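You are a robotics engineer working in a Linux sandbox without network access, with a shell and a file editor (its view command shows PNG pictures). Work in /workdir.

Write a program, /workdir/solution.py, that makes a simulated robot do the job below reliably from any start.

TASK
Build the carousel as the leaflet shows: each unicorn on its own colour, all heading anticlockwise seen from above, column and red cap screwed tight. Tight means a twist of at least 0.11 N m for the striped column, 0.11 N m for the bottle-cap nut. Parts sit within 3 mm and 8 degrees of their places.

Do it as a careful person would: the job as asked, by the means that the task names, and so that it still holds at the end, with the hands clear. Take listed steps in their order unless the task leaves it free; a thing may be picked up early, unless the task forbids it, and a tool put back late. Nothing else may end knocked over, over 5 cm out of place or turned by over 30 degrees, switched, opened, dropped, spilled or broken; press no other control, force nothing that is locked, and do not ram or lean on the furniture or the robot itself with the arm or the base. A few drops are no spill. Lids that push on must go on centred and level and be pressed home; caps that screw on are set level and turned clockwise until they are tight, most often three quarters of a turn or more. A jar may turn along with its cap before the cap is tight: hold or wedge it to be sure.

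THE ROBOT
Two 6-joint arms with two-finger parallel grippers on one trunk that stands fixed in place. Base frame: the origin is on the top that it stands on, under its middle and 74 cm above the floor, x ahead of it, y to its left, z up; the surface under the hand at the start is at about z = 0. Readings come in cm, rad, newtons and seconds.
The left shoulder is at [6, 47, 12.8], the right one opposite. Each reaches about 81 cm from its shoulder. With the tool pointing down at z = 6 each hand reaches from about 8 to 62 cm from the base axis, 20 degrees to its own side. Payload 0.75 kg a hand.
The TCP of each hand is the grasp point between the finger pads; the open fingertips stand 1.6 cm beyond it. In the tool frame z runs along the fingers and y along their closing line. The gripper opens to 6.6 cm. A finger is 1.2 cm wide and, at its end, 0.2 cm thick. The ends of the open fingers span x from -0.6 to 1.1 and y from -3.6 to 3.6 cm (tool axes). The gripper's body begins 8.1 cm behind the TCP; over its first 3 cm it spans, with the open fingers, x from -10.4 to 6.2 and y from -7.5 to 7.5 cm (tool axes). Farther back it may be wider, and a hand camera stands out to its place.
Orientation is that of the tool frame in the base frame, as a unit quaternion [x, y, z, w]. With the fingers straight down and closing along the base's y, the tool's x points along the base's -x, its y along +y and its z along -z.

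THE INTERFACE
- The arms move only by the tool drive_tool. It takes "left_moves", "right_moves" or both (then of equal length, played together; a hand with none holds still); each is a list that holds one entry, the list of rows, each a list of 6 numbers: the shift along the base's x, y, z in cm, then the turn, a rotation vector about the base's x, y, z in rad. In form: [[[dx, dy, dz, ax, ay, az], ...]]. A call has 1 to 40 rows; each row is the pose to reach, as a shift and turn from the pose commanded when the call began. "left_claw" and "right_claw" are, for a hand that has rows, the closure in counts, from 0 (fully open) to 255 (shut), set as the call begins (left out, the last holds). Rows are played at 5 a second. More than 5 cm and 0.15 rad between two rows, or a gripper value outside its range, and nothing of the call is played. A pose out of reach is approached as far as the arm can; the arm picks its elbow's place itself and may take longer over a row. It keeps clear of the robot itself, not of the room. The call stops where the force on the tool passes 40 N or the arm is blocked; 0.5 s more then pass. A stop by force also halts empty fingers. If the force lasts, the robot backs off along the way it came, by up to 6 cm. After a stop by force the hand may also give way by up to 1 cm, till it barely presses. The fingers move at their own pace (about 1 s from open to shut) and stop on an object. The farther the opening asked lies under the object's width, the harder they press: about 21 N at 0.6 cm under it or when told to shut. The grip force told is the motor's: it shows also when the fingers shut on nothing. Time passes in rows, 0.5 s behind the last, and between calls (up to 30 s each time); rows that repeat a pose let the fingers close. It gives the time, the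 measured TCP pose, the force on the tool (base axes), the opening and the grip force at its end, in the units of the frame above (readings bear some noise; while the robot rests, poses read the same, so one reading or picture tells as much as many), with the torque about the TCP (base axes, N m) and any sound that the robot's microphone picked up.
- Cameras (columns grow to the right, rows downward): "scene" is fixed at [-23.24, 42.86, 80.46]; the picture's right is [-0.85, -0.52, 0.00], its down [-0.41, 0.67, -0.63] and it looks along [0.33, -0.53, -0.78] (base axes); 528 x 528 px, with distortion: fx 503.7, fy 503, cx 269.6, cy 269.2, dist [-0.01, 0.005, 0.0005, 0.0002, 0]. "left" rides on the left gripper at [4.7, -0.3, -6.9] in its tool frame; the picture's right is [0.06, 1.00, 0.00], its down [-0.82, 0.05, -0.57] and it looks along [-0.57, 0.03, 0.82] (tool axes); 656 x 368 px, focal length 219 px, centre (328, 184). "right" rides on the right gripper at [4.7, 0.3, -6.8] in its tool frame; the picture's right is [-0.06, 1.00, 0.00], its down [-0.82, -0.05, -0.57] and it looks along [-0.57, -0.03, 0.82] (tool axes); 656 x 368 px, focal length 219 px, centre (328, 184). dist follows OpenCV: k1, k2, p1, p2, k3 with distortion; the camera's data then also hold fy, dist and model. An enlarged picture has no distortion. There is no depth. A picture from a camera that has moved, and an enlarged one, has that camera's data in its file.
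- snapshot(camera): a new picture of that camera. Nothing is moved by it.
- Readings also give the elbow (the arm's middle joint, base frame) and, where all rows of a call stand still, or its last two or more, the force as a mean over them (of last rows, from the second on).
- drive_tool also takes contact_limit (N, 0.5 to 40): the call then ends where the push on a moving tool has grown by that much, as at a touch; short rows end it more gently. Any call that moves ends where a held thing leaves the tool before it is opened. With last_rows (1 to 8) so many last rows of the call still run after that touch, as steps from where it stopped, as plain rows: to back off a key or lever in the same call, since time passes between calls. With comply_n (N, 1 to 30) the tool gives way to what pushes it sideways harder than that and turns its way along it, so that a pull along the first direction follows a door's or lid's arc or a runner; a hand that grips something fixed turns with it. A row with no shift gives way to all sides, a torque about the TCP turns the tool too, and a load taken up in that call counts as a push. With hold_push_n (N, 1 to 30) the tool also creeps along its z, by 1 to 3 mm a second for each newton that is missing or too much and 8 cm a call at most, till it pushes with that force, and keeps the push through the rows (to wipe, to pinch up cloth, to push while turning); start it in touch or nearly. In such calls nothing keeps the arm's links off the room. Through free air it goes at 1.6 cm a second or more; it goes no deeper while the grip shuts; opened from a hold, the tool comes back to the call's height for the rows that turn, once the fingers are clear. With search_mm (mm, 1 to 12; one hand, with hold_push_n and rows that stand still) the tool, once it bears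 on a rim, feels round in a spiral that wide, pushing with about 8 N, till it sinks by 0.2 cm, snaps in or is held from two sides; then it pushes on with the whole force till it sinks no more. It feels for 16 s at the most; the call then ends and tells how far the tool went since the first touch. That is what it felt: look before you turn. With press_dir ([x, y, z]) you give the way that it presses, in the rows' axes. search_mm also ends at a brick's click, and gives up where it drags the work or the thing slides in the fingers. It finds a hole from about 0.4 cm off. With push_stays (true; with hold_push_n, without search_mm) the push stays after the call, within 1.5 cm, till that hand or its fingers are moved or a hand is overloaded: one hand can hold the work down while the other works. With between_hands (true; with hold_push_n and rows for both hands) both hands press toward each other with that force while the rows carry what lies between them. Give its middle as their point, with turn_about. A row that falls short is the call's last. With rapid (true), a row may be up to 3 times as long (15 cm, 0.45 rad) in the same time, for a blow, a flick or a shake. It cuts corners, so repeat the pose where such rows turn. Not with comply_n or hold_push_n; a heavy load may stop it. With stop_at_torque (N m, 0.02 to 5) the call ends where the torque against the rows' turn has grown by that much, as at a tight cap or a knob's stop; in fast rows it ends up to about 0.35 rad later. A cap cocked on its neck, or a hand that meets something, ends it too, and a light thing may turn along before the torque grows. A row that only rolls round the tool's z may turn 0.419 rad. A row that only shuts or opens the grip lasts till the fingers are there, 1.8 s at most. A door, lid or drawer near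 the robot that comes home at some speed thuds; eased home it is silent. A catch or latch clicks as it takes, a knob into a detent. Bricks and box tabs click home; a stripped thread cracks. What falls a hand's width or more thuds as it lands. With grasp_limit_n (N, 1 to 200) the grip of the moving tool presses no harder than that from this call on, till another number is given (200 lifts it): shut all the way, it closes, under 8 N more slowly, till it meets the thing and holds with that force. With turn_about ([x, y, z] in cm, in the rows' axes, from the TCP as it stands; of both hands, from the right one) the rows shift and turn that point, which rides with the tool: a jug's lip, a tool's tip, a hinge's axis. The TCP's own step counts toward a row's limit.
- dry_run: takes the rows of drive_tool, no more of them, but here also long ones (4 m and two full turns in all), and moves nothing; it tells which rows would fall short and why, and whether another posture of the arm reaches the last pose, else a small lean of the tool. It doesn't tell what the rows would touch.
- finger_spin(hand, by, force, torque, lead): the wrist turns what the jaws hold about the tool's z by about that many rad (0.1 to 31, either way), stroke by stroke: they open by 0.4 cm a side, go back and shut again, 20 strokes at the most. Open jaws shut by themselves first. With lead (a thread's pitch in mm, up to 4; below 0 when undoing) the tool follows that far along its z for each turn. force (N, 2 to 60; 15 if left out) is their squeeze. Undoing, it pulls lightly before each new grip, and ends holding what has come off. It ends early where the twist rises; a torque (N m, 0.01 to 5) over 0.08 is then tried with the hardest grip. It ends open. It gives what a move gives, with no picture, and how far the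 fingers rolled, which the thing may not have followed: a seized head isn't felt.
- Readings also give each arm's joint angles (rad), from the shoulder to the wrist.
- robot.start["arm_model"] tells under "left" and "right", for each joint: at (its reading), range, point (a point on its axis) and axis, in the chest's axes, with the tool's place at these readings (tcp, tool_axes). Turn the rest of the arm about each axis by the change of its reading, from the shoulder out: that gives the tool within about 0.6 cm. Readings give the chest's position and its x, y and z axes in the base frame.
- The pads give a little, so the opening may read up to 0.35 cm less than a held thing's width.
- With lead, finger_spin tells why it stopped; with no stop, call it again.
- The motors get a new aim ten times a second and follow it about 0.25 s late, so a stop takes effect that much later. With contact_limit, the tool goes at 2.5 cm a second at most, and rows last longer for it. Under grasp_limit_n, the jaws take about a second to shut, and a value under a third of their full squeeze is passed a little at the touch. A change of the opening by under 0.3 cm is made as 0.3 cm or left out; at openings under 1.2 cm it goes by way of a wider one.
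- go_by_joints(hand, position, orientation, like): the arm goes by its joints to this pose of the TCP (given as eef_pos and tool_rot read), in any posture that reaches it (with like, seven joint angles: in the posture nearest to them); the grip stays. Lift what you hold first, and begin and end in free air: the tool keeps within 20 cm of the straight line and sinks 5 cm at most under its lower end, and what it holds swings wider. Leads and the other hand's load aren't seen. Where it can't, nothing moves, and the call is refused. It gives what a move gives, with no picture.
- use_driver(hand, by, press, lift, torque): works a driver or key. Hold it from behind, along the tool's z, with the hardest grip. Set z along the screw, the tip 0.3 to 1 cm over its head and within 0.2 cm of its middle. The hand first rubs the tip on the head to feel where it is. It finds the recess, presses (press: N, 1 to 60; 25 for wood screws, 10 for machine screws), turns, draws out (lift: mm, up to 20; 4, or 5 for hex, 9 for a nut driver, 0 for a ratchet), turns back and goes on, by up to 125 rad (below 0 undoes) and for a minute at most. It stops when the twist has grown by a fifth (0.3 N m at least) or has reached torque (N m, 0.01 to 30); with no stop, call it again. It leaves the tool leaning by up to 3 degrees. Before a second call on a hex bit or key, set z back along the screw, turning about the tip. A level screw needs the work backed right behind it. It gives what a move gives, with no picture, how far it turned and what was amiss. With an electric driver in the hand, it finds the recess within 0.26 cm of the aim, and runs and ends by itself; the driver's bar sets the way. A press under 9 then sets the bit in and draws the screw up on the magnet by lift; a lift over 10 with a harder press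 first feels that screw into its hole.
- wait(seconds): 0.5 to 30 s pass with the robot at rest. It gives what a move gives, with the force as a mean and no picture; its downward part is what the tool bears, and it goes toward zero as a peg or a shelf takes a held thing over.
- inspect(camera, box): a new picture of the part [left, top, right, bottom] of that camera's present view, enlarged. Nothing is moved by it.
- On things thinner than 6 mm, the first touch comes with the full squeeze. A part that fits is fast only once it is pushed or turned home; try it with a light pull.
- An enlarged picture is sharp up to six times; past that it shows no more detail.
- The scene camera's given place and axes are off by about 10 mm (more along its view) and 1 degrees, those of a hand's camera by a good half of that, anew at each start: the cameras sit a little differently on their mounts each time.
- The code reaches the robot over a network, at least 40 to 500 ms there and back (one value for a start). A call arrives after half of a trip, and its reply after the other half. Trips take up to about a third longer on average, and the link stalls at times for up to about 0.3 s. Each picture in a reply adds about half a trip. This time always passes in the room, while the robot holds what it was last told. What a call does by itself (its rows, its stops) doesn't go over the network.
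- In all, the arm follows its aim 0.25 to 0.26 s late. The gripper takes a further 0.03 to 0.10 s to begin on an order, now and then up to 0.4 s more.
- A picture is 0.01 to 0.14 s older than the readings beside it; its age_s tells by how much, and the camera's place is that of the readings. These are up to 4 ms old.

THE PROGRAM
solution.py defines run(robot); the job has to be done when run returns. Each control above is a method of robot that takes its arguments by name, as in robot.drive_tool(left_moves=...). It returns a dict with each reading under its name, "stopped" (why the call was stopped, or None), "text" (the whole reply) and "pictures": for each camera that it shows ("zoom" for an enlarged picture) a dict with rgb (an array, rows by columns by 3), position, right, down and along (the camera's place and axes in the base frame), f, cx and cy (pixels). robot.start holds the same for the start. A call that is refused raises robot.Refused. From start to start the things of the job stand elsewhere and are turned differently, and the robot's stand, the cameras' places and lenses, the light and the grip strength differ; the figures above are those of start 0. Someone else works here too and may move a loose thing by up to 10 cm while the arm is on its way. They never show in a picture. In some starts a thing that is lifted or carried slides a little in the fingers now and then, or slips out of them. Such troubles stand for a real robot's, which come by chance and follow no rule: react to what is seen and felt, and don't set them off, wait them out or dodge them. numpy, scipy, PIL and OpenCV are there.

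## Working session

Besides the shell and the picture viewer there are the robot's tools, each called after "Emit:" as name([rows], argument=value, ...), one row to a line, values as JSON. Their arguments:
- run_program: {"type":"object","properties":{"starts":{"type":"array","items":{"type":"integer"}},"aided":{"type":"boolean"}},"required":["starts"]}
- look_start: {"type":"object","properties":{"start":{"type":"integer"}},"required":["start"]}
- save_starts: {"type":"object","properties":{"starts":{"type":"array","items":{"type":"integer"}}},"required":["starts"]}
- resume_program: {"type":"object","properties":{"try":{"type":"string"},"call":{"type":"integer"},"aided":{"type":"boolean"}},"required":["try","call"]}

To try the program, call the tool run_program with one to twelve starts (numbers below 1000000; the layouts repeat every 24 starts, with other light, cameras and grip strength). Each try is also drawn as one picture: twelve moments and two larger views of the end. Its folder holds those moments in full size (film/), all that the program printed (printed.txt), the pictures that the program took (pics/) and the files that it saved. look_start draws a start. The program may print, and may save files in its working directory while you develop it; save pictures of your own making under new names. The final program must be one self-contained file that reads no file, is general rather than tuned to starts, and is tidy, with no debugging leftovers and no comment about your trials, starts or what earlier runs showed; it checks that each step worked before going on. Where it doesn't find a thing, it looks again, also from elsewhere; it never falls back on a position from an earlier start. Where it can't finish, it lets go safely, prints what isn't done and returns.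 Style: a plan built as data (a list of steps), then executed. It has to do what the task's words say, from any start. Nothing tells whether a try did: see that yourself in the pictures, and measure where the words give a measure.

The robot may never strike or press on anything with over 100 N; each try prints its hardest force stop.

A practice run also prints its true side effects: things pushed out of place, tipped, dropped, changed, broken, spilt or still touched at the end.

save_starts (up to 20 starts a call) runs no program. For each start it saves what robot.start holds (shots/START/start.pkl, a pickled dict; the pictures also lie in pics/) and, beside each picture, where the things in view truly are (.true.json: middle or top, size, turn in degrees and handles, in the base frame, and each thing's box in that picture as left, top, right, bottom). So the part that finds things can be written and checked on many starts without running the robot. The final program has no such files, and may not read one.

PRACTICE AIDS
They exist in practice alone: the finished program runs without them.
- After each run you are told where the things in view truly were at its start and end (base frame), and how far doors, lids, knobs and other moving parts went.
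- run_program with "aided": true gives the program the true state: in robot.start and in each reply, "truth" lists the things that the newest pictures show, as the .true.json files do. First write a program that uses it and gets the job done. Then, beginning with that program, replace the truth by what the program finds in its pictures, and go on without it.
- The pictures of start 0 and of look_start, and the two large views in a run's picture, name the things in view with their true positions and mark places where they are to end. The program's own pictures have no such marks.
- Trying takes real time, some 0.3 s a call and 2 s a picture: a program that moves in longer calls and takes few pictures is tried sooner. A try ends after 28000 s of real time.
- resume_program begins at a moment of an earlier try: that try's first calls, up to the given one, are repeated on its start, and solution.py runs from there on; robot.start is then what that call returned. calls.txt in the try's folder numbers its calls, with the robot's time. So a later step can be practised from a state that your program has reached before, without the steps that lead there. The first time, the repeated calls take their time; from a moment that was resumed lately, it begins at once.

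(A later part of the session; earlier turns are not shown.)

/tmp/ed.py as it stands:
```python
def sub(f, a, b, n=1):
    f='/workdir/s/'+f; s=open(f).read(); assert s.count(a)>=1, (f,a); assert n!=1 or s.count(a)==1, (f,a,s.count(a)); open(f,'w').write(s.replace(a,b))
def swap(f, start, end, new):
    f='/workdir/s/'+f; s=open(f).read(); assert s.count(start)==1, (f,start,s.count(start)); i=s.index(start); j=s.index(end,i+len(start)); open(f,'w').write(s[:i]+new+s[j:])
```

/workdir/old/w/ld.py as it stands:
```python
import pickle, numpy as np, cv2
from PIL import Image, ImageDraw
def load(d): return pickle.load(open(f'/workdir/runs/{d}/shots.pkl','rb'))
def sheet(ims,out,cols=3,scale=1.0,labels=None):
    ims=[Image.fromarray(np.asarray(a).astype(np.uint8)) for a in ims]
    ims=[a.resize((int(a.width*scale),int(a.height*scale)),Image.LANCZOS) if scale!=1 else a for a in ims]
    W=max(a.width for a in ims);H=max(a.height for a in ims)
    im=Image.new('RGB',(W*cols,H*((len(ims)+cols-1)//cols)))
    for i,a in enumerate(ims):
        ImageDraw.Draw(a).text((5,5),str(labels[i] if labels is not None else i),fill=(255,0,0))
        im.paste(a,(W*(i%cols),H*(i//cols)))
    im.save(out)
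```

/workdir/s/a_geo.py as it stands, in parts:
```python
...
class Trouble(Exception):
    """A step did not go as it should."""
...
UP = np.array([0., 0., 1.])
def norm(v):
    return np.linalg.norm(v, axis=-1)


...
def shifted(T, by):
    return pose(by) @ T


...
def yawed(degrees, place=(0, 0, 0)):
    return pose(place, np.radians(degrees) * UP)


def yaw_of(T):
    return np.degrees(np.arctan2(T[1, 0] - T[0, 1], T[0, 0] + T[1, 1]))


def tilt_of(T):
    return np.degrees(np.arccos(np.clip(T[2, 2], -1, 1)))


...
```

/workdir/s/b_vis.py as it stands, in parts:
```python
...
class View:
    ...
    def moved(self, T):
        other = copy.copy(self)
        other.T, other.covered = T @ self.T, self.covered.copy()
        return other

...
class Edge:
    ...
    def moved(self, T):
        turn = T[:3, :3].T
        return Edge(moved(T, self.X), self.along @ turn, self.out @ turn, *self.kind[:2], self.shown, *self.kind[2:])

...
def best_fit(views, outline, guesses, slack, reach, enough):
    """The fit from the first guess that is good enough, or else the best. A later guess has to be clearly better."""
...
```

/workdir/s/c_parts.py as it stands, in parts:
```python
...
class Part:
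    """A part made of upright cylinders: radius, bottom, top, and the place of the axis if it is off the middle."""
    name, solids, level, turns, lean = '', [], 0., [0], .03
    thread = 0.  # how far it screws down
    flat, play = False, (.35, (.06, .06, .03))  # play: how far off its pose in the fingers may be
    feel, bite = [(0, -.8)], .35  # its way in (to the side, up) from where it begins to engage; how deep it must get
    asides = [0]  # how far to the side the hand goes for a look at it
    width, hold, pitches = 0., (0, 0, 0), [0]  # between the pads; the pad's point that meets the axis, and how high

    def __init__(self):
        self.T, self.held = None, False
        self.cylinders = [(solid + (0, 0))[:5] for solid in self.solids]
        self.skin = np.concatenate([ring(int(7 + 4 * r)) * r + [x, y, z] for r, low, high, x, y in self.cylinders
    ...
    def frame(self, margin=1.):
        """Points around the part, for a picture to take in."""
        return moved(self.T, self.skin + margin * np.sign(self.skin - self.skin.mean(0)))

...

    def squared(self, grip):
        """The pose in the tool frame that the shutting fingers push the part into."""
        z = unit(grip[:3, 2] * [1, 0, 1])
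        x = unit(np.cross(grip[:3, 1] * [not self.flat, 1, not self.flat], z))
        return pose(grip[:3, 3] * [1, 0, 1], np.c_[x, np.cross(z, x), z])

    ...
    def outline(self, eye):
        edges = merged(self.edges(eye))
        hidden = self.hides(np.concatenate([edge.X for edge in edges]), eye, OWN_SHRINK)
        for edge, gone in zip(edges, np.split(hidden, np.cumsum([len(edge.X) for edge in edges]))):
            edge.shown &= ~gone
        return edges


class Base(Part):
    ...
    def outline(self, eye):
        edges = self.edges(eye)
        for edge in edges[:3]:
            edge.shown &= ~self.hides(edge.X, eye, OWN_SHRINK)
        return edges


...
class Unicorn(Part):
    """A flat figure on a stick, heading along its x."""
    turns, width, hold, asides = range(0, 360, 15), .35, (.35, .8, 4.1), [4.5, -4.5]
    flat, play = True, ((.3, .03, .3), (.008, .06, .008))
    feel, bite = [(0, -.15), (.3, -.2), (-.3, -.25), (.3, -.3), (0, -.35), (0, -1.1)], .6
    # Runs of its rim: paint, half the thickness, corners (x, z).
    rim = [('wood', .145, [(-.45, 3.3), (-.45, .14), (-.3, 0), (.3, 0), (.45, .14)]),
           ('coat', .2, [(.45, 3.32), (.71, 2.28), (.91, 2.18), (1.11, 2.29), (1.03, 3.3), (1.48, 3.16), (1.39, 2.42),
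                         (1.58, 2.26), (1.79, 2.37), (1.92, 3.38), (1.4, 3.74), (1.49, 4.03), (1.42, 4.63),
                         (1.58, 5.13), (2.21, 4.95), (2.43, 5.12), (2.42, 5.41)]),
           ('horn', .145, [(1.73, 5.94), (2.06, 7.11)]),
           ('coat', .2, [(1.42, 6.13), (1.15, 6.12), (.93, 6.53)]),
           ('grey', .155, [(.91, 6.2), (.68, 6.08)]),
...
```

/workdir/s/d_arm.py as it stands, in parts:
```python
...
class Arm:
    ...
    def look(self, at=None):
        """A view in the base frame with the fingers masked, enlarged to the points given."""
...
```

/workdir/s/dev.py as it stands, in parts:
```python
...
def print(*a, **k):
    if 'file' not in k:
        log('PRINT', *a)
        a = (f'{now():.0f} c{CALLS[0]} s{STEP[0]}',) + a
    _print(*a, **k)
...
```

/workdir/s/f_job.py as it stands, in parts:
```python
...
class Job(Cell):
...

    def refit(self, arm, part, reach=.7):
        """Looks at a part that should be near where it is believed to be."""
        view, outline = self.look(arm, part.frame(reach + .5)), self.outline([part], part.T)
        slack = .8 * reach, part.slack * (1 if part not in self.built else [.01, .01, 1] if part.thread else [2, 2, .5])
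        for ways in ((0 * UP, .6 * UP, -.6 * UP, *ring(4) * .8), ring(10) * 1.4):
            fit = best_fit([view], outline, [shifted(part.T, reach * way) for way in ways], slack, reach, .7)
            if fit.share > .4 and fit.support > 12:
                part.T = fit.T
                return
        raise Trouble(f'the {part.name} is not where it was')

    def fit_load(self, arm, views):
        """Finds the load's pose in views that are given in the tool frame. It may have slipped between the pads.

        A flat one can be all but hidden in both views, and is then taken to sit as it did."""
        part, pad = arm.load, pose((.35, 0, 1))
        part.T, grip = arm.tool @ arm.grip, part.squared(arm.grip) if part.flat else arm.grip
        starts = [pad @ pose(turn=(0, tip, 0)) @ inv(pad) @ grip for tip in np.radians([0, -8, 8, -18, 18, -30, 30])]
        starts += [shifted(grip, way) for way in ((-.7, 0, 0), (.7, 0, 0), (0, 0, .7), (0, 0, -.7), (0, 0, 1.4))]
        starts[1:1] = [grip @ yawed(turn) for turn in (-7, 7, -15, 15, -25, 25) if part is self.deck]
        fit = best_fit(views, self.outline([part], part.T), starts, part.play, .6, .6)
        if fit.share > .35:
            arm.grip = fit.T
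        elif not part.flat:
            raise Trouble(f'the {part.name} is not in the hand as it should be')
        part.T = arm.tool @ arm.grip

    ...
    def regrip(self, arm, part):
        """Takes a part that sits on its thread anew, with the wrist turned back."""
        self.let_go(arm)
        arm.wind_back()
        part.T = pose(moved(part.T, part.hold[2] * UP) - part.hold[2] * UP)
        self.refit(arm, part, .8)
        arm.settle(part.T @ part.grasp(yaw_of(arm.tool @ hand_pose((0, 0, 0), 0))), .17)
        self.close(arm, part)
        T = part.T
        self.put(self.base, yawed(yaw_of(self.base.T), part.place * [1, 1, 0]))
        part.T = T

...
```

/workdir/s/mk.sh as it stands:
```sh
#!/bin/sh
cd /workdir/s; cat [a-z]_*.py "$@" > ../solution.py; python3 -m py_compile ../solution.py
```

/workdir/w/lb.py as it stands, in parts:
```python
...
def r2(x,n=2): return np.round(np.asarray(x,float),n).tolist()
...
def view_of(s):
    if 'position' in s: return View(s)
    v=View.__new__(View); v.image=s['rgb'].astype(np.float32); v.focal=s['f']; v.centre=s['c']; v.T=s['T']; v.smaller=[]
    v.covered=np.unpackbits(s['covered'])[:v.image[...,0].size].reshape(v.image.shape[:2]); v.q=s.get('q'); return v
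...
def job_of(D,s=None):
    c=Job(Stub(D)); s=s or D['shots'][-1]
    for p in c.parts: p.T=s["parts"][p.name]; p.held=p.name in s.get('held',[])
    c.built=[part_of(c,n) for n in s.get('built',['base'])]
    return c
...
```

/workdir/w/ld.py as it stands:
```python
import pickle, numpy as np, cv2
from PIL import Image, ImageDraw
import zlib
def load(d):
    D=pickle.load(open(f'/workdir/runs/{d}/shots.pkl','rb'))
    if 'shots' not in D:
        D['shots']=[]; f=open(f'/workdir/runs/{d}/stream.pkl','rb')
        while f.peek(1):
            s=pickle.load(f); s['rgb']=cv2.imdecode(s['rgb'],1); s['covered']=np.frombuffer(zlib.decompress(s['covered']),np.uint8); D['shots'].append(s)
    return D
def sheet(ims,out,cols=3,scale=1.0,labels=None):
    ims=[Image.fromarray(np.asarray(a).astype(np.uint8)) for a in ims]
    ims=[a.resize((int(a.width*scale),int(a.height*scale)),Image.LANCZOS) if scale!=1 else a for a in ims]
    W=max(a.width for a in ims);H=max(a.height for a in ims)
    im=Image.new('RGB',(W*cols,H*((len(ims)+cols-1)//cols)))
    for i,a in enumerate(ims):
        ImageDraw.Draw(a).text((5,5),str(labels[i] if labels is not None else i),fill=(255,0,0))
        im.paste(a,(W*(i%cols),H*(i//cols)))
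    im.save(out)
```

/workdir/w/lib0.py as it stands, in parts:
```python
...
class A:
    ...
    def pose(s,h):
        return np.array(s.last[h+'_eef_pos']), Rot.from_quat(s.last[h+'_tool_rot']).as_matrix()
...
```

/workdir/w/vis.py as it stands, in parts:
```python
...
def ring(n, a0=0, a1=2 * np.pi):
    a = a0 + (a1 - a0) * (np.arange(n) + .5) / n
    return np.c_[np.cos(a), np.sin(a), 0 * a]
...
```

View /workdir/w/a.png

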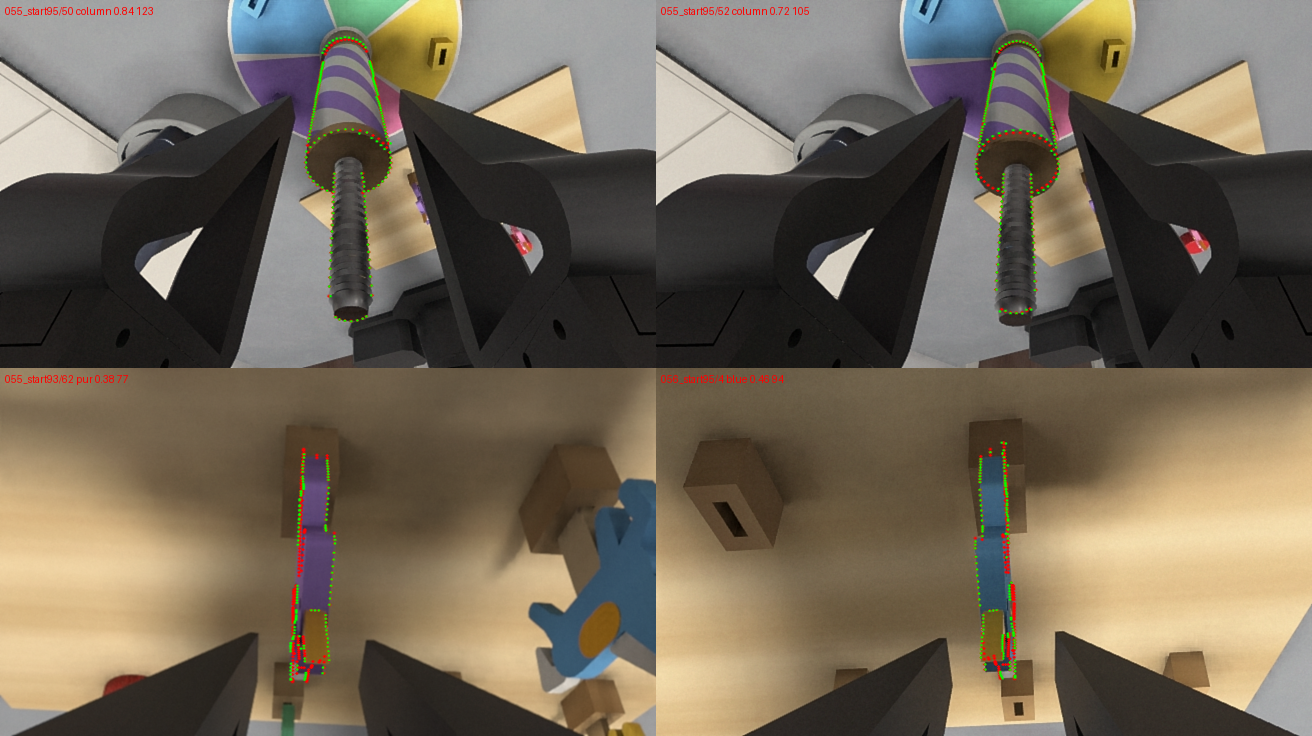

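```bash
cd /workdir/w; cat > t20.py <<'EOF'
exec(open('/workdir/w/lb.py').read())
for d in sorted(glob.glob('/workdir/runs/055_*')):
    D=load(os.path.basename(d)); S=D['shots']; res={'column':[],'cap':[]}
    for i,s in enumerate(S):
        if s['tag']=='refit':
            c=job_of(D,s); v=view_of(s)
            for p in (c.column,c.cap):
              if p in c.built and norm(moved(p.T,p.hold[2]*UP)-s['tool'][:3,3])<2.5:
                reach=.8; out=[]
                for sl in (p.slack*[.01,.01,1],(.03,.03,.001)):
                    starts=[shifted(p.T,reach*w) for w in (0*UP,.6*UP,-.6*UP,*ring(4)*.8)]
                    f=best_fit([v],c.outline([p],p.T),starts,(.8*reach,sl),reach,.7); out.append(f)
                a,b=[moved(f.T,p.hold[2]*UP) for f in out]
                res[p.name].append([out[0].share,out[1].share,norm((a-b)[:2]),abs(a-b)[2],tilt_of(out[1].T)])
    print(d[-2:],*[f'{k} min sh {r2(np.min(v,0)[:2])} max dxy,dz,tilt {r2(np.max(v,0)[2:])}' for k,v in res.items() if v])
EOF
python t20.py
```

```text
84 column min sh [0.69, 0.79] max dxy,dz,tilt [0.13, 0.35, 0.99] cap min sh [0.85, 0.83] max dxy,dz,tilt [0.01, 0.01, 0.75]
85 column min sh [0.71, 0.82] max dxy,dz,tilt [0.13, 0.04, 0.73]
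86 column min sh [0.8, 0.82] max dxy,dz,tilt [0.01, 0.01, 0.46] cap min sh [0.94, 0.95] max dxy,dz,tilt [0.01, 0.01, 0.83]
87 column min sh [0.56, 0.87] max dxy,dz,tilt [0.24, 0.18, 0.92] cap min sh [0.91, 0.9] max dxy,dz,tilt [0.01, 0.01, 0.49]
88 column min sh [0.85, 0.86] max dxy,dz,tilt [0.02, 0.01, 0.59] cap min sh [0.91, 0.91] max dxy,dz,tilt [0.01, 0.0, 0.38]
89 column min sh [0.75, 0.76] max dxy,dz,tilt [0.03, 0.02, 0.55] cap min sh [0.91, 0.92] max dxy,dz,tilt [0.0, 0.0, 0.47]
90 column min sh [0.63, 0.79] max dxy,dz,tilt [0.04, 0.02, 0.73] cap min sh [0.87, 0.89] max dxy,dz,tilt [0.01, 0.01, 0.81]
91 column min sh [0.74, 0.78] max dxy,dz,tilt [0.02, 0.01, 0.64] cap min sh [0.9, 0.88] max dxy,dz,tilt [0.02, 0.01, 0.88]
92 column min sh [0.78, 0.86] max dxy,dz,tilt [0.03, 0.01, 0.74] cap min sh [0.9, 0.88] max dxy,dz,tilt [0.0, 0.0, 0.36]
93 column min sh [0.71, 0.77] max dxy,dz,tilt [0.02, 0.06, 1.01] cap min sh [0.83, 0.83] max dxy,dz,tilt [0.02, 0.01, 0.96]
94 column min sh [0.72, 0.84] max dxy,dz,tilt [0.11, 0.03, 0.67] cap min sh [0.92, 0.92] max dxy,dz,tilt [0.0, 0.0, 0.31]
95 column min sh [0.47, 0.72] max dxy,dz,tilt [0.28, 0.22, 1.24]
```

```bash
cd /workdir/s; cat > /tmp/e4.py <<'EOF'
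exec(open('/tmp/ed.py').read())
f='f_job.py'
swap(f,"    def refit(","    def fit_load(","""    def refit(self, arm, part, reach=.7):
        \"\"\"Looks at a part that should be near where it is believed to be.\"\"\"
        view, outline = self.look(arm, part.frame(reach + .5)), self.outline([part], part.T)
        slack = .8 * reach, part.wobble if part in self.built else part.slack
        for ways in ((0 * UP, .6 * UP, -.6 * UP, *ring(4) * .8), ring(10) * 1.4):
            fit = best_fit([view], outline, [shifted(part.T, reach * way) for way in ways], slack, reach, .7)
            if fit.share > .25 + reach / 5 and fit.support > 12:
                part.T = part.upright(fit.T) if part.thread and part in self.built else fit.T
                return
        raise Trouble(f'the {part.name} is not where it was')

""")
sub(f,"""        part.T = pose(moved(part.T, part.hold[2] * UP) - part.hold[2] * UP)
""","""        part.T = pose(part.upright(part.T)[:3, 3])
""")
f='c_parts.py'
sub(f,"""    thread = 0.  # how far it screws down
""","""    thread, wobble = 0., (.03, .03, .001)  # how far it screws down; how far off its turn may be once it is on
""")
sub(f,"""    flat, play = True, ((.3, .03, .3), (.008, .06, .008))
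""","""    flat, play, wobble = True, ((.3, .03, .3), (.008, .06, .008)), (.06, .06, .15)
""")
sub(f,"""    def squared(self, grip):
""","""    def upright(self, T):
        \"\"\"The upright pose in which the part is held at the same point as in T.\"\"\"
        return yawed(yaw_of(T), moved(T, self.hold[2] * UP) - self.hold[2] * UP)

    def squared(self, grip):
""")
EOF
python /tmp/e4.py; awk 'length>120{print FILENAME": "FNR}' [a-z]_*.py; cd ../w; timeout 500 python mock.py 7 0.05 2>&1 | tail -5; cd ../s; ./mk.sh dev.py
```

```text
665 c312 s11 Trouble: the carousel is not where it was.
834 c394 s15 The carousel is built.
834 c394 s15 wall 58 peak MB 153
```

Emit:
run_program(starts=[96,97,98,99,100,101,102,103,104,105,106,119])

```text
start 96: the program ran to its end; ended at 1210 s after 510 calls; force stops 0; side effects: none; picture: runs/057_start96/film.png
truly, at the start (base frame, cm): carousel base middle [17.3, -3.3, 3.8], turned 42.0 degrees; wooden spacer middle [-1.3, 25.5, 1.2], turned 87.0 degrees; carousel deck middle [4.5, -29.4, 1.6], turned 94.0 degrees; pink carousel unicorn middle [8.5, 24.2, 4.2], turned -95.0 degrees; yellow carousel unicorn middle [2.5, 24.7, 4.2], turned -95.0 degrees; green carousel unicorn middle [14.5, 23.7, 4.2], turned -95.0 degrees; blue carousel unicorn middle [7.8, 15.2, 4.2], turned -95.0 degrees; purple carousel unicorn middle [13.7, 14.8, 4.2], turned -95.0 degrees; striped canopy middle [21.7, -31.0, 3.0], turned -88.0 degrees; striped column middle [21.8, 14.1, 6.8], turned 85.0 degrees; bottle-cap nut middle [21.6, 26.8, 1.3], turned 143.0 degrees; carousel leaflet middle [46.6, -3.6, 13.3], turned -101.0 degrees; rider board middle [12.7, 19.4, 1.1], turned -95.0 degrees; canopy board middle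 [12.0, -25.9, 0.3], turned -91.0 degrees
truly, at the end (base frame, cm): carousel base middle [17.0, -3.0, 3.8], turned 41.0 degrees; carousel deck middle [17.1, -3.0, 5.4], turned 28.0 degrees; pink carousel unicorn middle [19.7, -8.0, 8.3], turned 28.0 degrees; yellow carousel unicorn middle [22.8, -2.0, 8.3], turned 100.0 degrees; green carousel unicorn middle [17.8, 2.5, 8.3], turned 172.0 degrees; blue carousel unicorn middle [11.9, -0.8, 8.3], turned -117.0 degrees; striped canopy middle [17.0, -3.0, 15.6], turned -37.0 degrees; striped column middle [17.0, -3.0, 12.7], turned 69.0 degrees; bottle-cap nut middle [17.0, -3.0, 18.7], turned -71.0 degrees; canopy board middle [12.0, -25.9, 0.3], turned -91.0 degrees; rider board middle [12.7, 19.6, 1.1], turned -95.0 degrees; carousel leaflet middle [46.6, -3.6, 13.3], turned -101.0 degrees
1209 c510 s15 The carousel is built.
1209 c510 s15 wall 1526 peak MB 168

start 97: the program ran to its end; ended at 1177 s after 562 calls; force stops 0; side effects: none; picture: runs/057_start97/film.png
truly, at the start (base frame, cm): carousel base middle [16.7, 3.3, 3.8], turned -73.0 degrees; wooden spacer middle [-2.0, 27.8, 1.3], turned -107.0 degrees; carousel deck middle [2.0, -22.7, 1.6], turned -170.0 degrees; pink carousel unicorn middle [7.2, 28.4, 4.2], turned -92.0 degrees; yellow carousel unicorn middle [1.2, 28.6, 4.2], turned -92.0 degrees; green carousel unicorn middle [13.2, 28.3, 4.2], turned -92.0 degrees; blue carousel unicorn middle [6.9, 19.4, 4.2], turned -92.0 degrees; purple carousel unicorn middle [12.9, 19.3, 4.2], turned -92.0 degrees; striped canopy middle [22.5, -19.4, 3.0], turned 90.0 degrees; striped column middle [21.0, 19.0, 6.8], turned 88.0 degrees; bottle-cap nut middle [19.6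, 38.1, 0.7], turned 113.0 degrees; coin chute middle [33.0, -64.5, 4.6], turned 180.0 degrees; rider board middle [11.6, 23.8, 1.1], turned -92.0 degrees; green coin tube middle [20.8, -75.2, 3.5], turned 90.0 degrees; carousel leaflet middle [44.9, 3.5, 13.3], turned -81.0 degrees; purple coin tube middle [20.8, -80.6, 3.5], turned 90.0 degrees
truly, at the end (base frame, cm): carousel base middle [16.5, 4.1, 3.8], turned -73.0 degrees; carousel deck middle [16.4, 4.2, 5.4], turned 111.0 degrees; pink carousel unicorn middle [21.6, 6.4, 8.3], turned 111.0 degrees; yellow carousel unicorn middle [16.1, 10.0, 8.3], turned -177.0 degrees; green carousel unicorn middle [10.8, 5.7, 8.3], turned -105.0 degrees; blue carousel unicorn middle [13.2, -0.8, 8.3], turned -33.0 degrees; purple carousel unicorn middle [19.9, -0.2, 8.3], turned 39.0 degrees; striped canopy middle [16.5, 4.1, 15.6], turned 112.0 degrees; striped column middle [16.5, 4.1, 12.7], turned 89.0 degrees; bottle-cap nut middle [16.5, 4.1, 18.7], turned 133.0 degrees; rider board middle [11.8, 24.2, 1.1], turned -92.0 degrees; canopy board middle [13.7, -19.4, 0.3], turned -90.0 degrees; carousel leaflet middle [44.9, 3.5, 13.3], turned -81.0 degrees
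1177 c562 s15 The carousel is built.
1177 c562 s15 wall 1621 peak MB 170

start 98: the program ran to its end; ended at 1074 s after 501 calls; force stops 0; side effects: none; picture: runs/057_start98/film.png
truly, at the start (base frame, cm): carousel base middle [19.3, 0.0, 3.8], turned -85.0 degrees; wooden spacer middle [-1.8, 22.2, 1.1], turned -110.0 degrees; carousel deck middle [3.9, -25.3, 1.6], turned -70.0 degrees; pink carousel unicorn middle [8.5, 25.7, 4.2], turned -90.0 degrees; yellow carousel unicorn middle [2.5, 25.7, 4.2], turned -90.0 degrees; green carousel unicorn middle [14.5, 25.6, 4.2], turned -90.0 degrees; blue carousel unicorn middle [8.5, 16.7, 4.2], turned -90.0 degrees; purple carousel unicorn middle [14.5, 16.6, 4.2], turned -90.0 degrees; striped canopy middle [22.8, -35.3, 2.9], turned 1.0 degrees; striped column middle [22.6, 16.6, 6.8], turned 90.0 degrees; bottle-cap nut middle [8.3, 33.7, 0.7], turned 132.0 degrees; carousel leaflet middle [43.2, 4.4, 13.3], turned -96.0 degrees; rider board middle [13.1, 21.2, 1.1], turned -90.0 degrees; canopy board middle [12.7, -25.3, 0.3], turned -90.0 degrees
truly, at the end (base frame, cm): carousel base middle [19.2, 0.3, 3.8], turned -84.0 degrees; carousel deck middle [19.3, 0.2, 5.4], turned -58.0 degrees; pink carousel unicorn middle [14.5, -2.7, 8.3], turned -58.0 degrees; yellow carousel unicorn middle [20.6, -5.2, 8.3], turned 14.0 degrees; green carousel unicorn middle [24.9, -0.2, 8.3], turned 86.0 degrees; blue carousel unicorn middle [21.5, 5.7, 8.3], turned 158.0 degrees; purple carousel unicorn middle [15.0, 3.9, 8.3], turned -130.0 degrees; striped canopy middle [19.2, 0.4, 15.6], turned 39.0 degrees; striped column middle [19.2, 0.3, 12.7], turned 72.0 degrees; bottle-cap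 nut middle [19.2, 0.3, 18.7], turned 149.0 degrees; canopy board middle [12.7, -25.3, 0.3], turned -90.0 degrees; rider board middle [13.0, 21.7, 1.1], turned -91.0 degrees; carousel leaflet middle [43.2, 4.4, 13.3], turned -96.0 degrees
1074 c501 s15 The carousel is built.
1074 c501 s15 wall 1477 peak MB 168

start 99: the program ran to its end; ended at 1051 s after 499 calls; force stops 0; side effects: none; picture: runs/057_start99/film.png
truly, at the start (base frame, cm): carousel base middle [15.6, -1.5, 3.8], turned 178.0 degrees; wooden spacer middle [2.9, 18.3, 1.3], turned -169.0 degrees; carousel deck middle [5.3, -20.1, 1.6], turned 93.0 degrees; pink carousel unicorn middle [7.9, 24.0, 4.2], turned -90.0 degrees; yellow carousel unicorn middle [1.9, 24.0, 4.2], turned -90.0 degrees; green carousel unicorn middle [13.9, 24.0, 4.2], turned -90.0 degrees; blue carousel unicorn middle [7.9, 15.0, 4.2], turned -90.0 degrees; purple carousel unicorn middle [13.9, 15.0, 4.2], turned -90.0 degrees; striped canopy middle [22.0, -18.9, 3.0], turned 92.0 degrees; striped column middle [22.0, 15.0, 6.8], turned 90.0 degrees; bottle-cap nut middle [23.5, 33.0, 0.7], turned -133.0 degrees; carousel leaflet middle [46.7, -2.3, 13.3], turned -102.0 degrees; rider board middle [12.5, 19.5, 1.1], turned -90.0 degrees; canopy board middle [13.7, -23.9, 0.3], turned -86.0 degrees
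truly, at the end (base frame, cm): carousel base middle [15.7, -1.6, 3.8], turned 177.0 degrees; carousel deck middle [15.7, -1.7, 5.4], turned -57.0 degrees; pink carousel unicorn middle [11.2, -4.9, 8.3], turned -57.0 degrees; yellow carousel unicorn middle [17.1, -6.8, 8.3], turned 15.0 degrees; green carousel unicorn middle [21.1, -1.9, 8.3], turned 87.0 degrees; blue carousel unicorn middle [17.7, 3.6, 8.3], turned 157.0 degrees; purple carousel unicorn middle [11.4, 1.9, 8.3], turned -129.0 degrees; striped canopy middle [15.8, -1.6, 15.6], turned 73.0 degrees; striped column middle [15.7, -1.6, 12.7], turned 90.0 degrees; bottle-cap nut middle [15.7, -1.6, 18.7], turned -94.0 degrees; canopy board middle [13.7, -23.9, 0.3], turned -86.0 degrees; rider board middle [12.6, 19.5, 1.1], turned -90.0 degrees; carousel leaflet middle [46.7, -2.3, 13.3], turned -102.0 degrees
1051 c499 s15 The carousel is built.
1051 c499 s15 wall 1457 peak MB 169

start 100: the program ran to its end; ended at 1156 s after 545 calls; force stops 0; side effects: none; picture: runs/057_start100/film.png
truly, at the start (base frame, cm): carousel base middle [20.1, -2.1, 3.8], turned -14.0 degrees; wooden spacer middle [-1.2, 17.8, 1.3], turned 104.0 degrees; carousel deck middle [5.7, -22.0, 1.6], turned 7.0 degrees; pink carousel unicorn middle [7.4, 24.4, 4.2], turned -94.0 degrees; yellow carousel unicorn middle [1.4, 24.8, 4.2], turned -94.0 degrees; green carousel unicorn middle [13.4, 24.0, 4.2], turned -94.0 degrees; blue carousel unicorn middle [6.9, 15.4, 4.2], turned -94.0 degrees; purple carousel unicorn middle [12.8, 15.0, 4.2], turned -94.0 degrees; striped canopy middle [23.5, -25.8, 3.0], turned 90.0 degrees; striped column middle [20.9, 14.5, 6.8], turned 86.0 degrees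; bottle-cap nut middle [10.6, 32.6, 0.7], turned 14.0 degrees; carousel leaflet middle [44.1, -7.5, 13.3], turned -87.0 degrees; rider board middle [11.7, 19.6, 1.1], turned -94.0 degrees; canopy board middle [14.7, -25.8, 0.3], turned -90.0 degrees
truly, at the end (base frame, cm): carousel base middle [20.0, -2.0, 3.8], turned -14.0 degrees; carousel deck middle [19.9, -2.2, 5.4], turned -123.0 degrees; pink carousel unicorn middle [15.4, 0.8, 8.3], turned -123.0 degrees; yellow carousel unicorn middle [15.4, -5.8, 8.3], turned -51.0 degrees; green carousel unicorn middle [21.9, -7.3, 8.3], turned 21.0 degrees; blue carousel unicorn middle [25.3, -1.8, 8.3], turned 93.0 degrees; purple carousel unicorn middle [21.4, 3.3, 8.3], turned 165.0 degrees; striped canopy middle [19.9, -2.1, 15.6], turned 81.0 degrees; striped column middle [20.0, -2.0, 12.7], turned 82.0 degrees; bottle-cap nut middle [20.0, -2.0, 18.7], turned -50.0 degrees; canopy board middle [14.7, -25.8, 0.3], turned -90.0 degrees; rider board middle [11.8, 19.9, 1.1], turned -94.0 degrees; carousel leaflet middle [44.1, -7.5, 13.3], turned -87.0 degrees
911 c410 s12 Trouble: the left hand does not get to its place.
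1156 c545 s15 The carousel is built.
1156 c545 s15 wall 1626 peak MB 168

start 101: the program ran to its end; ended at 1127 s after 541 calls; force stops 0; side effects: none; picture: runs/057_start101/film.png
truly, at the start (base frame, cm): carousel base middle [20.3, -2.3, 3.8], turned -42.0 degrees; wooden spacer middle [17.1, 22.8, 1.3], turned -81.0 degrees; carousel deck middle [4.9, -23.8, 1.6], turned 95.0 degrees; pink carousel unicorn middle [7.9, 24.0, 4.2], turned -90.0 degrees; yellow carousel unicorn middle [1.9, 24.0, 4.2], turned -90.0 degrees; green carousel unicorn middle [13.9, 24.0, 4.2], turned -90.0 degrees; blue carousel unicorn middle [7.9, 15.0, 4.2], turned -90.0 degrees; purple carousel unicorn middle [13.9, 15.0, 4.2], turned -90.0 degrees; striped canopy middle [22.2, -27.0, 3.0], turned 89.0 degrees; striped column middle [22.0, 15.0, 6.8], turned 90.0 degrees; bottle-cap nut middle [19.3, 27.7, 1.3], turned 122.0 degrees; carousel leaflet middle [45.5, -6.5, 13.3], turned -96.0 degrees; rider board middle [12.5, 19.5, 1.1], turned -90.0 degrees; canopy board middle [13.4, -26.9, 0.3], turned -91.0 degrees
truly, at the end (base frame, cm): carousel base middle [20.1, -2.1, 3.8], turned -42.0 degrees; carousel deck middle [20.1, -2.0, 5.4], turned 63.0 degrees; pink carousel unicorn middle [24.8, -4.6, 8.3], turned 63.0 degrees; yellow carousel unicorn middle [24.0, 1.8, 8.3], turned 135.0 degrees; green carousel unicorn middle [17.4, 3.1, 8.3], turned -153.0 degrees; blue carousel unicorn middle [14.5, -2.9, 8.3], turned -81.0 degrees; purple carousel unicorn middle [19.2, -7.4, 8.3], turned -9.0 degrees; striped canopy middle [20.1, -2.1, 15.6], turned 87.0 degrees; striped column middle [20.1, -2.1, 12.7], turned 89.0 degrees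; bottle-cap nut middle [20.1, -2.1, 18.7], turned -14.0 degrees; canopy board middle [13.4, -26.9, 0.3], turned -91.0 degrees; rider board middle [12.6, 19.8, 1.1], turned -90.0 degrees; carousel leaflet middle [45.5, -6.5, 13.3], turned -96.0 degrees
1127 c541 s15 The carousel is built.
1127 c541 s15 wall 1593 peak MB 170

start 102: the program ran to its end; ended at 1096 s after 508 calls; force stops 0; side effects: none; picture: runs/057_start102/film.png
truly, at the start (base frame, cm): carousel base middle [19.0, -2.5, 3.8], turned 27.0 degrees; wooden spacer middle [19.0, 20.7, 1.3], turned 77.0 degrees; carousel deck middle [3.1, -27.2, 1.6], turned -63.0 degrees; pink carousel unicorn middle [8.0, 25.4, 4.2], turned -91.0 degrees; yellow carousel unicorn middle [2.0, 25.5, 4.2], turned -91.0 degrees; green carousel unicorn middle [14.0, 25.4, 4.2], turned -91.0 degrees; blue carousel unicorn middle [7.9, 16.4, 4.2], turned -91.0 degrees; purple carousel unicorn middle [13.9, 16.4, 4.2], turned -91.0 degrees; striped canopy middle [20.5, -24.9, 3.0], turned 97.0 degrees; striped column middle [22.0, 16.3, 6.8], turned 89.0 degrees; bottle-cap nut middle [16.6, 33.9, 0.7], turned 158.0 degrees; carousel leaflet middle [43.9, -3.3, 13.3], turned -94.0 degrees; rider board middle [12.6, 20.9, 1.1], turned -91.0 degrees; canopy board middle [11.8, -26.0, 0.3], turned -83.0 degrees
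truly, at the end (base frame, cm): carousel base middle [18.8, -2.3, 3.8], turned 27.0 degrees; carousel deck middle [18.7, -2.3, 5.4], turned -137.0 degrees; pink carousel unicorn middle [14.9, 1.9, 8.3], turned -137.0 degrees; yellow carousel unicorn middle [13.9, -4.5, 8.3], turned -65.0 degrees; green carousel unicorn middle [19.7, -7.7, 8.3], turned 7.0 degrees; blue carousel unicorn middle [24.3, -3.3, 8.3], turned 81.0 degrees; purple carousel unicorn middle [21.5, 2.6, 8.3], turned 151.0 degrees; striped canopy middle [18.7, -2.3, 15.6], turned 119.0 degrees; striped column middle [18.8, -2.3, 12.7], turned 73.0 degrees; bottle-cap nut middle [18.8, -2.3, 18.7], turned -176.0 degrees; canopy board middle [11.8, -26.0, 0.3], turned -83.0 degrees; rider board middle [12.7, 21.8, 1.1], turned -92.0 degrees; carousel leaflet middle [43.9, -3.3, 13.3], turned -94.0 degrees
1096 c508 s15 The carousel is built.
1096 c508 s15 wall 1562 peak MB 171

start 103: the program ran to its end; ended at 1210 s after 537 calls; force stops 0; side effects: none; picture: runs/057_start103/film.png
truly, at the start (base frame, cm): carousel base middle [17.4, 0.5, 3.8], turned -73.0 degrees; wooden spacer middle [-0.6, 30.2, 1.2], turned -173.0 degrees; carousel deck middle [2.6, -29.7, 1.5], turned 34.0 degrees; pink carousel unicorn middle [9.4, 28.1, 4.2], turned -88.0 degrees; yellow carousel unicorn middle [3.4, 27.9, 4.2], turned -88.0 degrees; green carousel unicorn middle [15.4, 28.4, 4.2], turned -88.0 degrees; blue carousel unicorn middle [9.7, 19.1, 4.2], turned -88.0 degrees; purple carousel unicorn middle [15.7, 19.4, 4.2], turned -88.0 degrees; striped canopy middle [22.3, -20.5, 3.0], turned 90.0 degrees; striped column middle [23.8, 19.7, 6.8], turned 92.0 degrees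; bottle-cap nut middle [22.1, 38.7, 0.7], turned 76.0 degrees; carousel leaflet middle [45.3, 3.4, 13.3], turned -78.0 degrees; canopy board middle [13.5, -20.5, 0.3], turned -90.0 degrees; rider board middle [14.1, 23.8, 1.1], turned -88.0 degrees
truly, at the end (base frame, cm): carousel base middle [17.3, 0.7, 3.8], turned -73.0 degrees; carousel deck middle [17.3, 0.7, 5.4], turned 68.0 degrees; pink carousel unicorn middle [22.3, -1.4, 8.3], turned 68.0 degrees; yellow carousel unicorn middle [20.9, 5.3, 8.3], turned 140.0 degrees; green carousel unicorn middle [14.0, 5.5, 8.3], turned -148.0 degrees; blue carousel unicorn middle [11.9, -0.7, 8.3], turned -76.0 degrees; purple carousel unicorn middle [16.9, -4.7, 8.3], turned -4.0 degrees; striped canopy middle [17.3, 0.7, 15.6], turned 114.0 degrees; striped column middle [17.3, 0.7, 12.7], turned 91.0 degrees; bottle-cap nut middle [17.3, 0.7, 18.7], turned 67.0 degrees; rider board middle [14.1, 24.7, 1.1], turned -88.0 degrees; canopy board middle [13.5, -20.5, 0.3], turned -90.0 degrees; carousel leaflet middle [45.3, 3.4, 13.3], turned -78.0 degrees
797 c347 s10 Trouble: the green unicorn is not where it was.
822 c359 s10 Trouble: the yellow unicorn is not where it was.
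1210 c537 s15 The carousel is built.
1210 c537 s15 wall 1697 peak MB 168

start 104: the program ran to its end; ended at 1307 s after 552 calls; force stops 0; side effects: none; picture: runs/057_start104/film.png
truly, at the start (base frame, cm): carousel base middle [17.2, -5.9, 3.8], turned -168.0 degrees; wooden spacer middle [0.3, 12.9, 1.3], turned 92.0 degrees; carousel deck middle [0.8, -29.8, 1.6], turned 51.0 degrees; pink carousel unicorn middle [9.3, 23.7, 4.2], turned -89.0 degrees; yellow carousel unicorn middle [3.3, 23.6, 4.2], turned -89.0 degrees; green carousel unicorn middle [15.3, 23.8, 4.2], turned -89.0 degrees; blue carousel unicorn middle [9.5, 14.7, 4.2], turned -89.0 degrees; purple carousel unicorn middle [15.5, 14.8, 4.2], turned -89.0 degrees; striped canopy middle [25.3, -35.1, 2.8], turned -23.0 degrees; striped column middle [23.5, 14.9, 6.8], turned 91.0 degrees; bottle-cap nut middle [23.6, 28.2, 1.3], turned 48.0 degrees; carousel leaflet middle [43.1, 2.2, 13.3], turned -87.0 degrees; canopy board middle [13.5, -25.5, 0.3], turned -90.0 degrees; rider board middle [14.0, 19.3, 1.1], turned -89.0 degrees
truly, at the end (base frame, cm): carousel base middle [16.8, -5.7, 3.8], turned -169.0 degrees; carousel deck middle [16.9, -5.7, 5.4], turned -31.0 degrees; pink carousel unicorn middle [13.9, -10.5, 8.3], turned -31.0 degrees; yellow carousel unicorn middle [20.5, -9.9, 8.3], turned 41.0 degrees; green carousel unicorn middle [22.2, -3.4, 8.3], turned 113.0 degrees; blue carousel unicorn middle [16.3, 0.1, 8.3], turned -175.0 degrees; purple carousel unicorn middle [11.4, -4.4, 8.3], turned -101.0 degrees; striped canopy middle [16.8, -5.7, 15.6], turned 32.0 degrees; striped column middle [16.8, -5.7, 12.7], turned 73.0 degrees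; bottle-cap nut middle [16.8, -5.7, 18.7], turned -85.0 degrees; canopy board middle [13.5, -25.5, 0.3], turned -90.0 degrees; rider board middle [13.8, 20.3, 1.1], turned -89.0 degrees; carousel leaflet middle [43.1, 2.2, 13.3], turned -87.0 degrees
364 c140 s4 Trouble: the column slipped out of the left hand.
1026 c416 s12 Trouble: the left hand cannot reach that far.
1307 c552 s15 The carousel is built.
1307 c552 s15 wall 1799 peak MB 169

start 105: the program ran to its end; ended at 1103 s after 491 calls; force stops 0; side effects: none; picture: runs/057_start105/film.png
truly, at the start (base frame, cm): carousel base middle [19.6, -3.3, 3.8], turned 141.0 degrees; wooden spacer middle [0.8, 18.1, 1.3], turned 0.0 degrees; carousel deck middle [1.9, -27.8, 1.6], turned -17.0 degrees; pink carousel unicorn middle [9.5, 23.5, 4.2], turned -91.0 degrees; yellow carousel unicorn middle [3.5, 23.6, 4.2], turned -91.0 degrees; green carousel unicorn middle [15.5, 23.4, 4.2], turned -91.0 degrees; blue carousel unicorn middle [9.3, 14.5, 4.2], turned -91.0 degrees; purple carousel unicorn middle [15.3, 14.4, 4.2], turned -91.0 degrees; striped canopy middle [21.5, -29.4, 3.0], turned 83.0 degrees; striped column middle [23.4, 14.2, 6.8], turned 89.0 degrees; bottle-cap nut middle [16.4, 29.4, 0.7], turned 91.0 degrees; carousel leaflet middle [46.5, 2.8, 13.3], turned -103.0 degrees; rider board middle [14.0, 18.9, 1.1], turned -91.0 degrees; canopy board middle [12.7, -28.4, 0.3], turned -97.0 degrees
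truly, at the end (base frame, cm): carousel base middle [19.6, -2.8, 3.8], turned 140.0 degrees; carousel deck middle [19.6, -2.8, 5.4], turned 29.0 degrees; pink carousel unicorn middle [22.2, -7.5, 8.3], turned 29.0 degrees; yellow carousel unicorn middle [25.0, -1.8, 8.3], turned 101.0 degrees; green carousel unicorn middle [20.2, 2.5, 8.3], turned 173.0 degrees; blue carousel unicorn middle [14.5, -0.5, 8.3], turned -115.0 degrees; purple carousel unicorn middle [15.8, -6.9, 8.3], turned -43.0 degrees; striped canopy middle [19.6, -2.8, 15.6], turned 138.0 degrees; striped column middle [19.6, -2.8, 12.7], turned 88.0 degrees; bottle-cap nut middle [19.6, -2.8, 18.7], turned -28.0 degrees; canopy board middle [12.7, -28.4, 0.3], turned -97.0 degrees; rider board middle [14.0, 19.4, 1.1], turned -91.0 degrees; carousel leaflet middle [46.5, 2.8, 13.3], turned -103.0 degrees
1103 c491 s15 The carousel is built.
1103 c491 s15 wall 1457 peak MB 170

start 106: the program ran to its end; ended at 1203 s after 551 calls; force stops 0; side effects: none; picture: runs/057_start106/film.png
truly, at the start (base frame, cm): carousel base middle [21.3, -2.6, 3.8], turned -180.0 degrees; wooden spacer middle [20.7, 15.2, 1.1], turned -144.0 degrees; carousel deck middle [2.7, -30.0, 1.5], turned -84.0 degrees; pink carousel unicorn middle [7.9, 29.0, 4.2], turned -90.0 degrees; yellow carousel unicorn middle [1.9, 29.0, 4.2], turned -90.0 degrees; green carousel unicorn middle [13.9, 29.0, 4.2], turned -90.0 degrees; blue carousel unicorn middle [7.9, 20.0, 4.2], turned -90.0 degrees; purple carousel unicorn middle [13.9, 20.0, 4.2], turned -90.0 degrees; striped canopy middle [22.3, -20.5, 3.0], turned 90.0 degrees; striped column middle [22.0, 20.0, 6.8], turned 90.0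 degrees; bottle-cap nut middle [19.6, 37.0, 0.7], turned 4.0 degrees; carousel leaflet middle [43.6, 12.8, 13.3], turned -89.0 degrees; canopy board middle [13.5, -20.5, 0.3], turned -90.0 degrees; rider board middle [12.5, 24.5, 1.1], turned -90.0 degrees
truly, at the end (base frame, cm): carousel base middle [21.2, -2.3, 3.8], turned 180.0 degrees; carousel deck middle [21.2, -2.4, 5.4], turned -123.0 degrees; pink carousel unicorn middle [16.8, 0.6, 8.3], turned -123.0 degrees; yellow carousel unicorn middle [17.0, -5.9, 8.3], turned -51.0 degrees; green carousel unicorn middle [23.4, -7.8, 8.3], turned 21.0 degrees; blue carousel unicorn middle [27.1, -2.0, 8.3], turned 93.0 degrees; purple carousel unicorn middle [22.7, 3.0, 8.3], turned 165.0 degrees; striped canopy middle [21.2, -2.4, 15.6], turned 77.0 degrees; striped column middle [21.2, -2.3, 12.7], turned 89.0 degrees; bottle-cap nut middle [21.2, -2.3, 18.7], turned -77.0 degrees; rider board middle [12.4, 24.9, 1.1], turned -90.0 degrees; canopy board middle [13.5, -20.5, 0.3], turned -90.0 degrees; carousel leaflet middle [43.6, 12.8, 13.3], turned -89.0 degrees
773 c328 s10 Trouble: no hand can get at the pink unicorn.
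811 c345 s10 Trouble: the blue unicorn is not where it was.
1203 c551 s15 The carousel is built.
1203 c551 s15 wall 1625 peak MB 171

start 119: the program ran to its end; ended at 1105 s after 521 calls; force stops 0; side effects: none; picture: runs/057_start119/film.png
truly, at the start (base frame, cm): carousel base middle [16.5, 0.6, 3.8], turned 100.0 degrees; wooden spacer middle [29.3, -16.3, 1.3], turned -145.0 degrees; carousel deck middle [29.4, 25.8, 1.6], turned 4.0 degrees; pink carousel unicorn middle [20.3, -24.4, 4.2], turned 89.0 degrees; yellow carousel unicorn middle [26.3, -24.5, 4.2], turned 89.0 degrees; green carousel unicorn middle [14.3, -24.3, 4.2], turned 89.0 degrees; blue carousel unicorn middle [20.5, -15.4, 4.2], turned 89.0 degrees; purple carousel unicorn middle [14.5, -15.3, 4.2], turned 89.0 degrees; striped canopy middle [7.0, 27.1, 3.0], turned -87.0 degrees; striped column middle [6.4, -15.1, 6.8], turned -91.0 degrees; bottle-cap nut middle [20.0, -33.6, 0.7], turned 83.0 degrees; rider board middle [15.8, -19.8, 1.1], turned 89.0 degrees; canopy board middle [15.8, 27.6, 0.3], turned 93.0 degrees
truly, at the end (base frame, cm): carousel base middle [16.9, 0.0, 3.8], turned 96.0 degrees; wooden spacer middle [16.9, 0.0, 3.7], turned -109.0 degrees; carousel deck middle [16.9, 0.1, 5.4], turned 73.0 degrees; pink carousel unicorn middle [22.2, -1.7, 8.3], turned 73.0 degrees; yellow carousel unicorn middle [20.3, 4.8, 8.3], turned 145.0 degrees; green carousel unicorn middle [13.4, 4.7, 8.3], turned -143.0 degrees; blue carousel unicorn middle [11.4, -1.9, 8.3], turned -71.0 degrees; purple carousel unicorn middle [16.9, -5.6, 8.3], turned 1.0 degrees; striped canopy middle [16.8, 0.0, 15.6], turned -100.0 degrees; bottle-cap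 nut middle [16.9, 0.0, 18.7], turned 165.0 degrees; canopy board middle [15.8, 27.6, 0.3], turned 93.0 degrees; rider board middle [15.6, -20.5, 1.1], turned 89.0 degrees; carousel leaflet middle [-16.1, 9.8, 13.3], turned 89.0 degrees
653 c288 s7 Trouble: the carousel is not where it was.
669 c296 s7 Trouble: the carousel is not where it was.
1105 c521 s15 The carousel is built.
1105 c521 s15 wall 1529 peak MB 200
```

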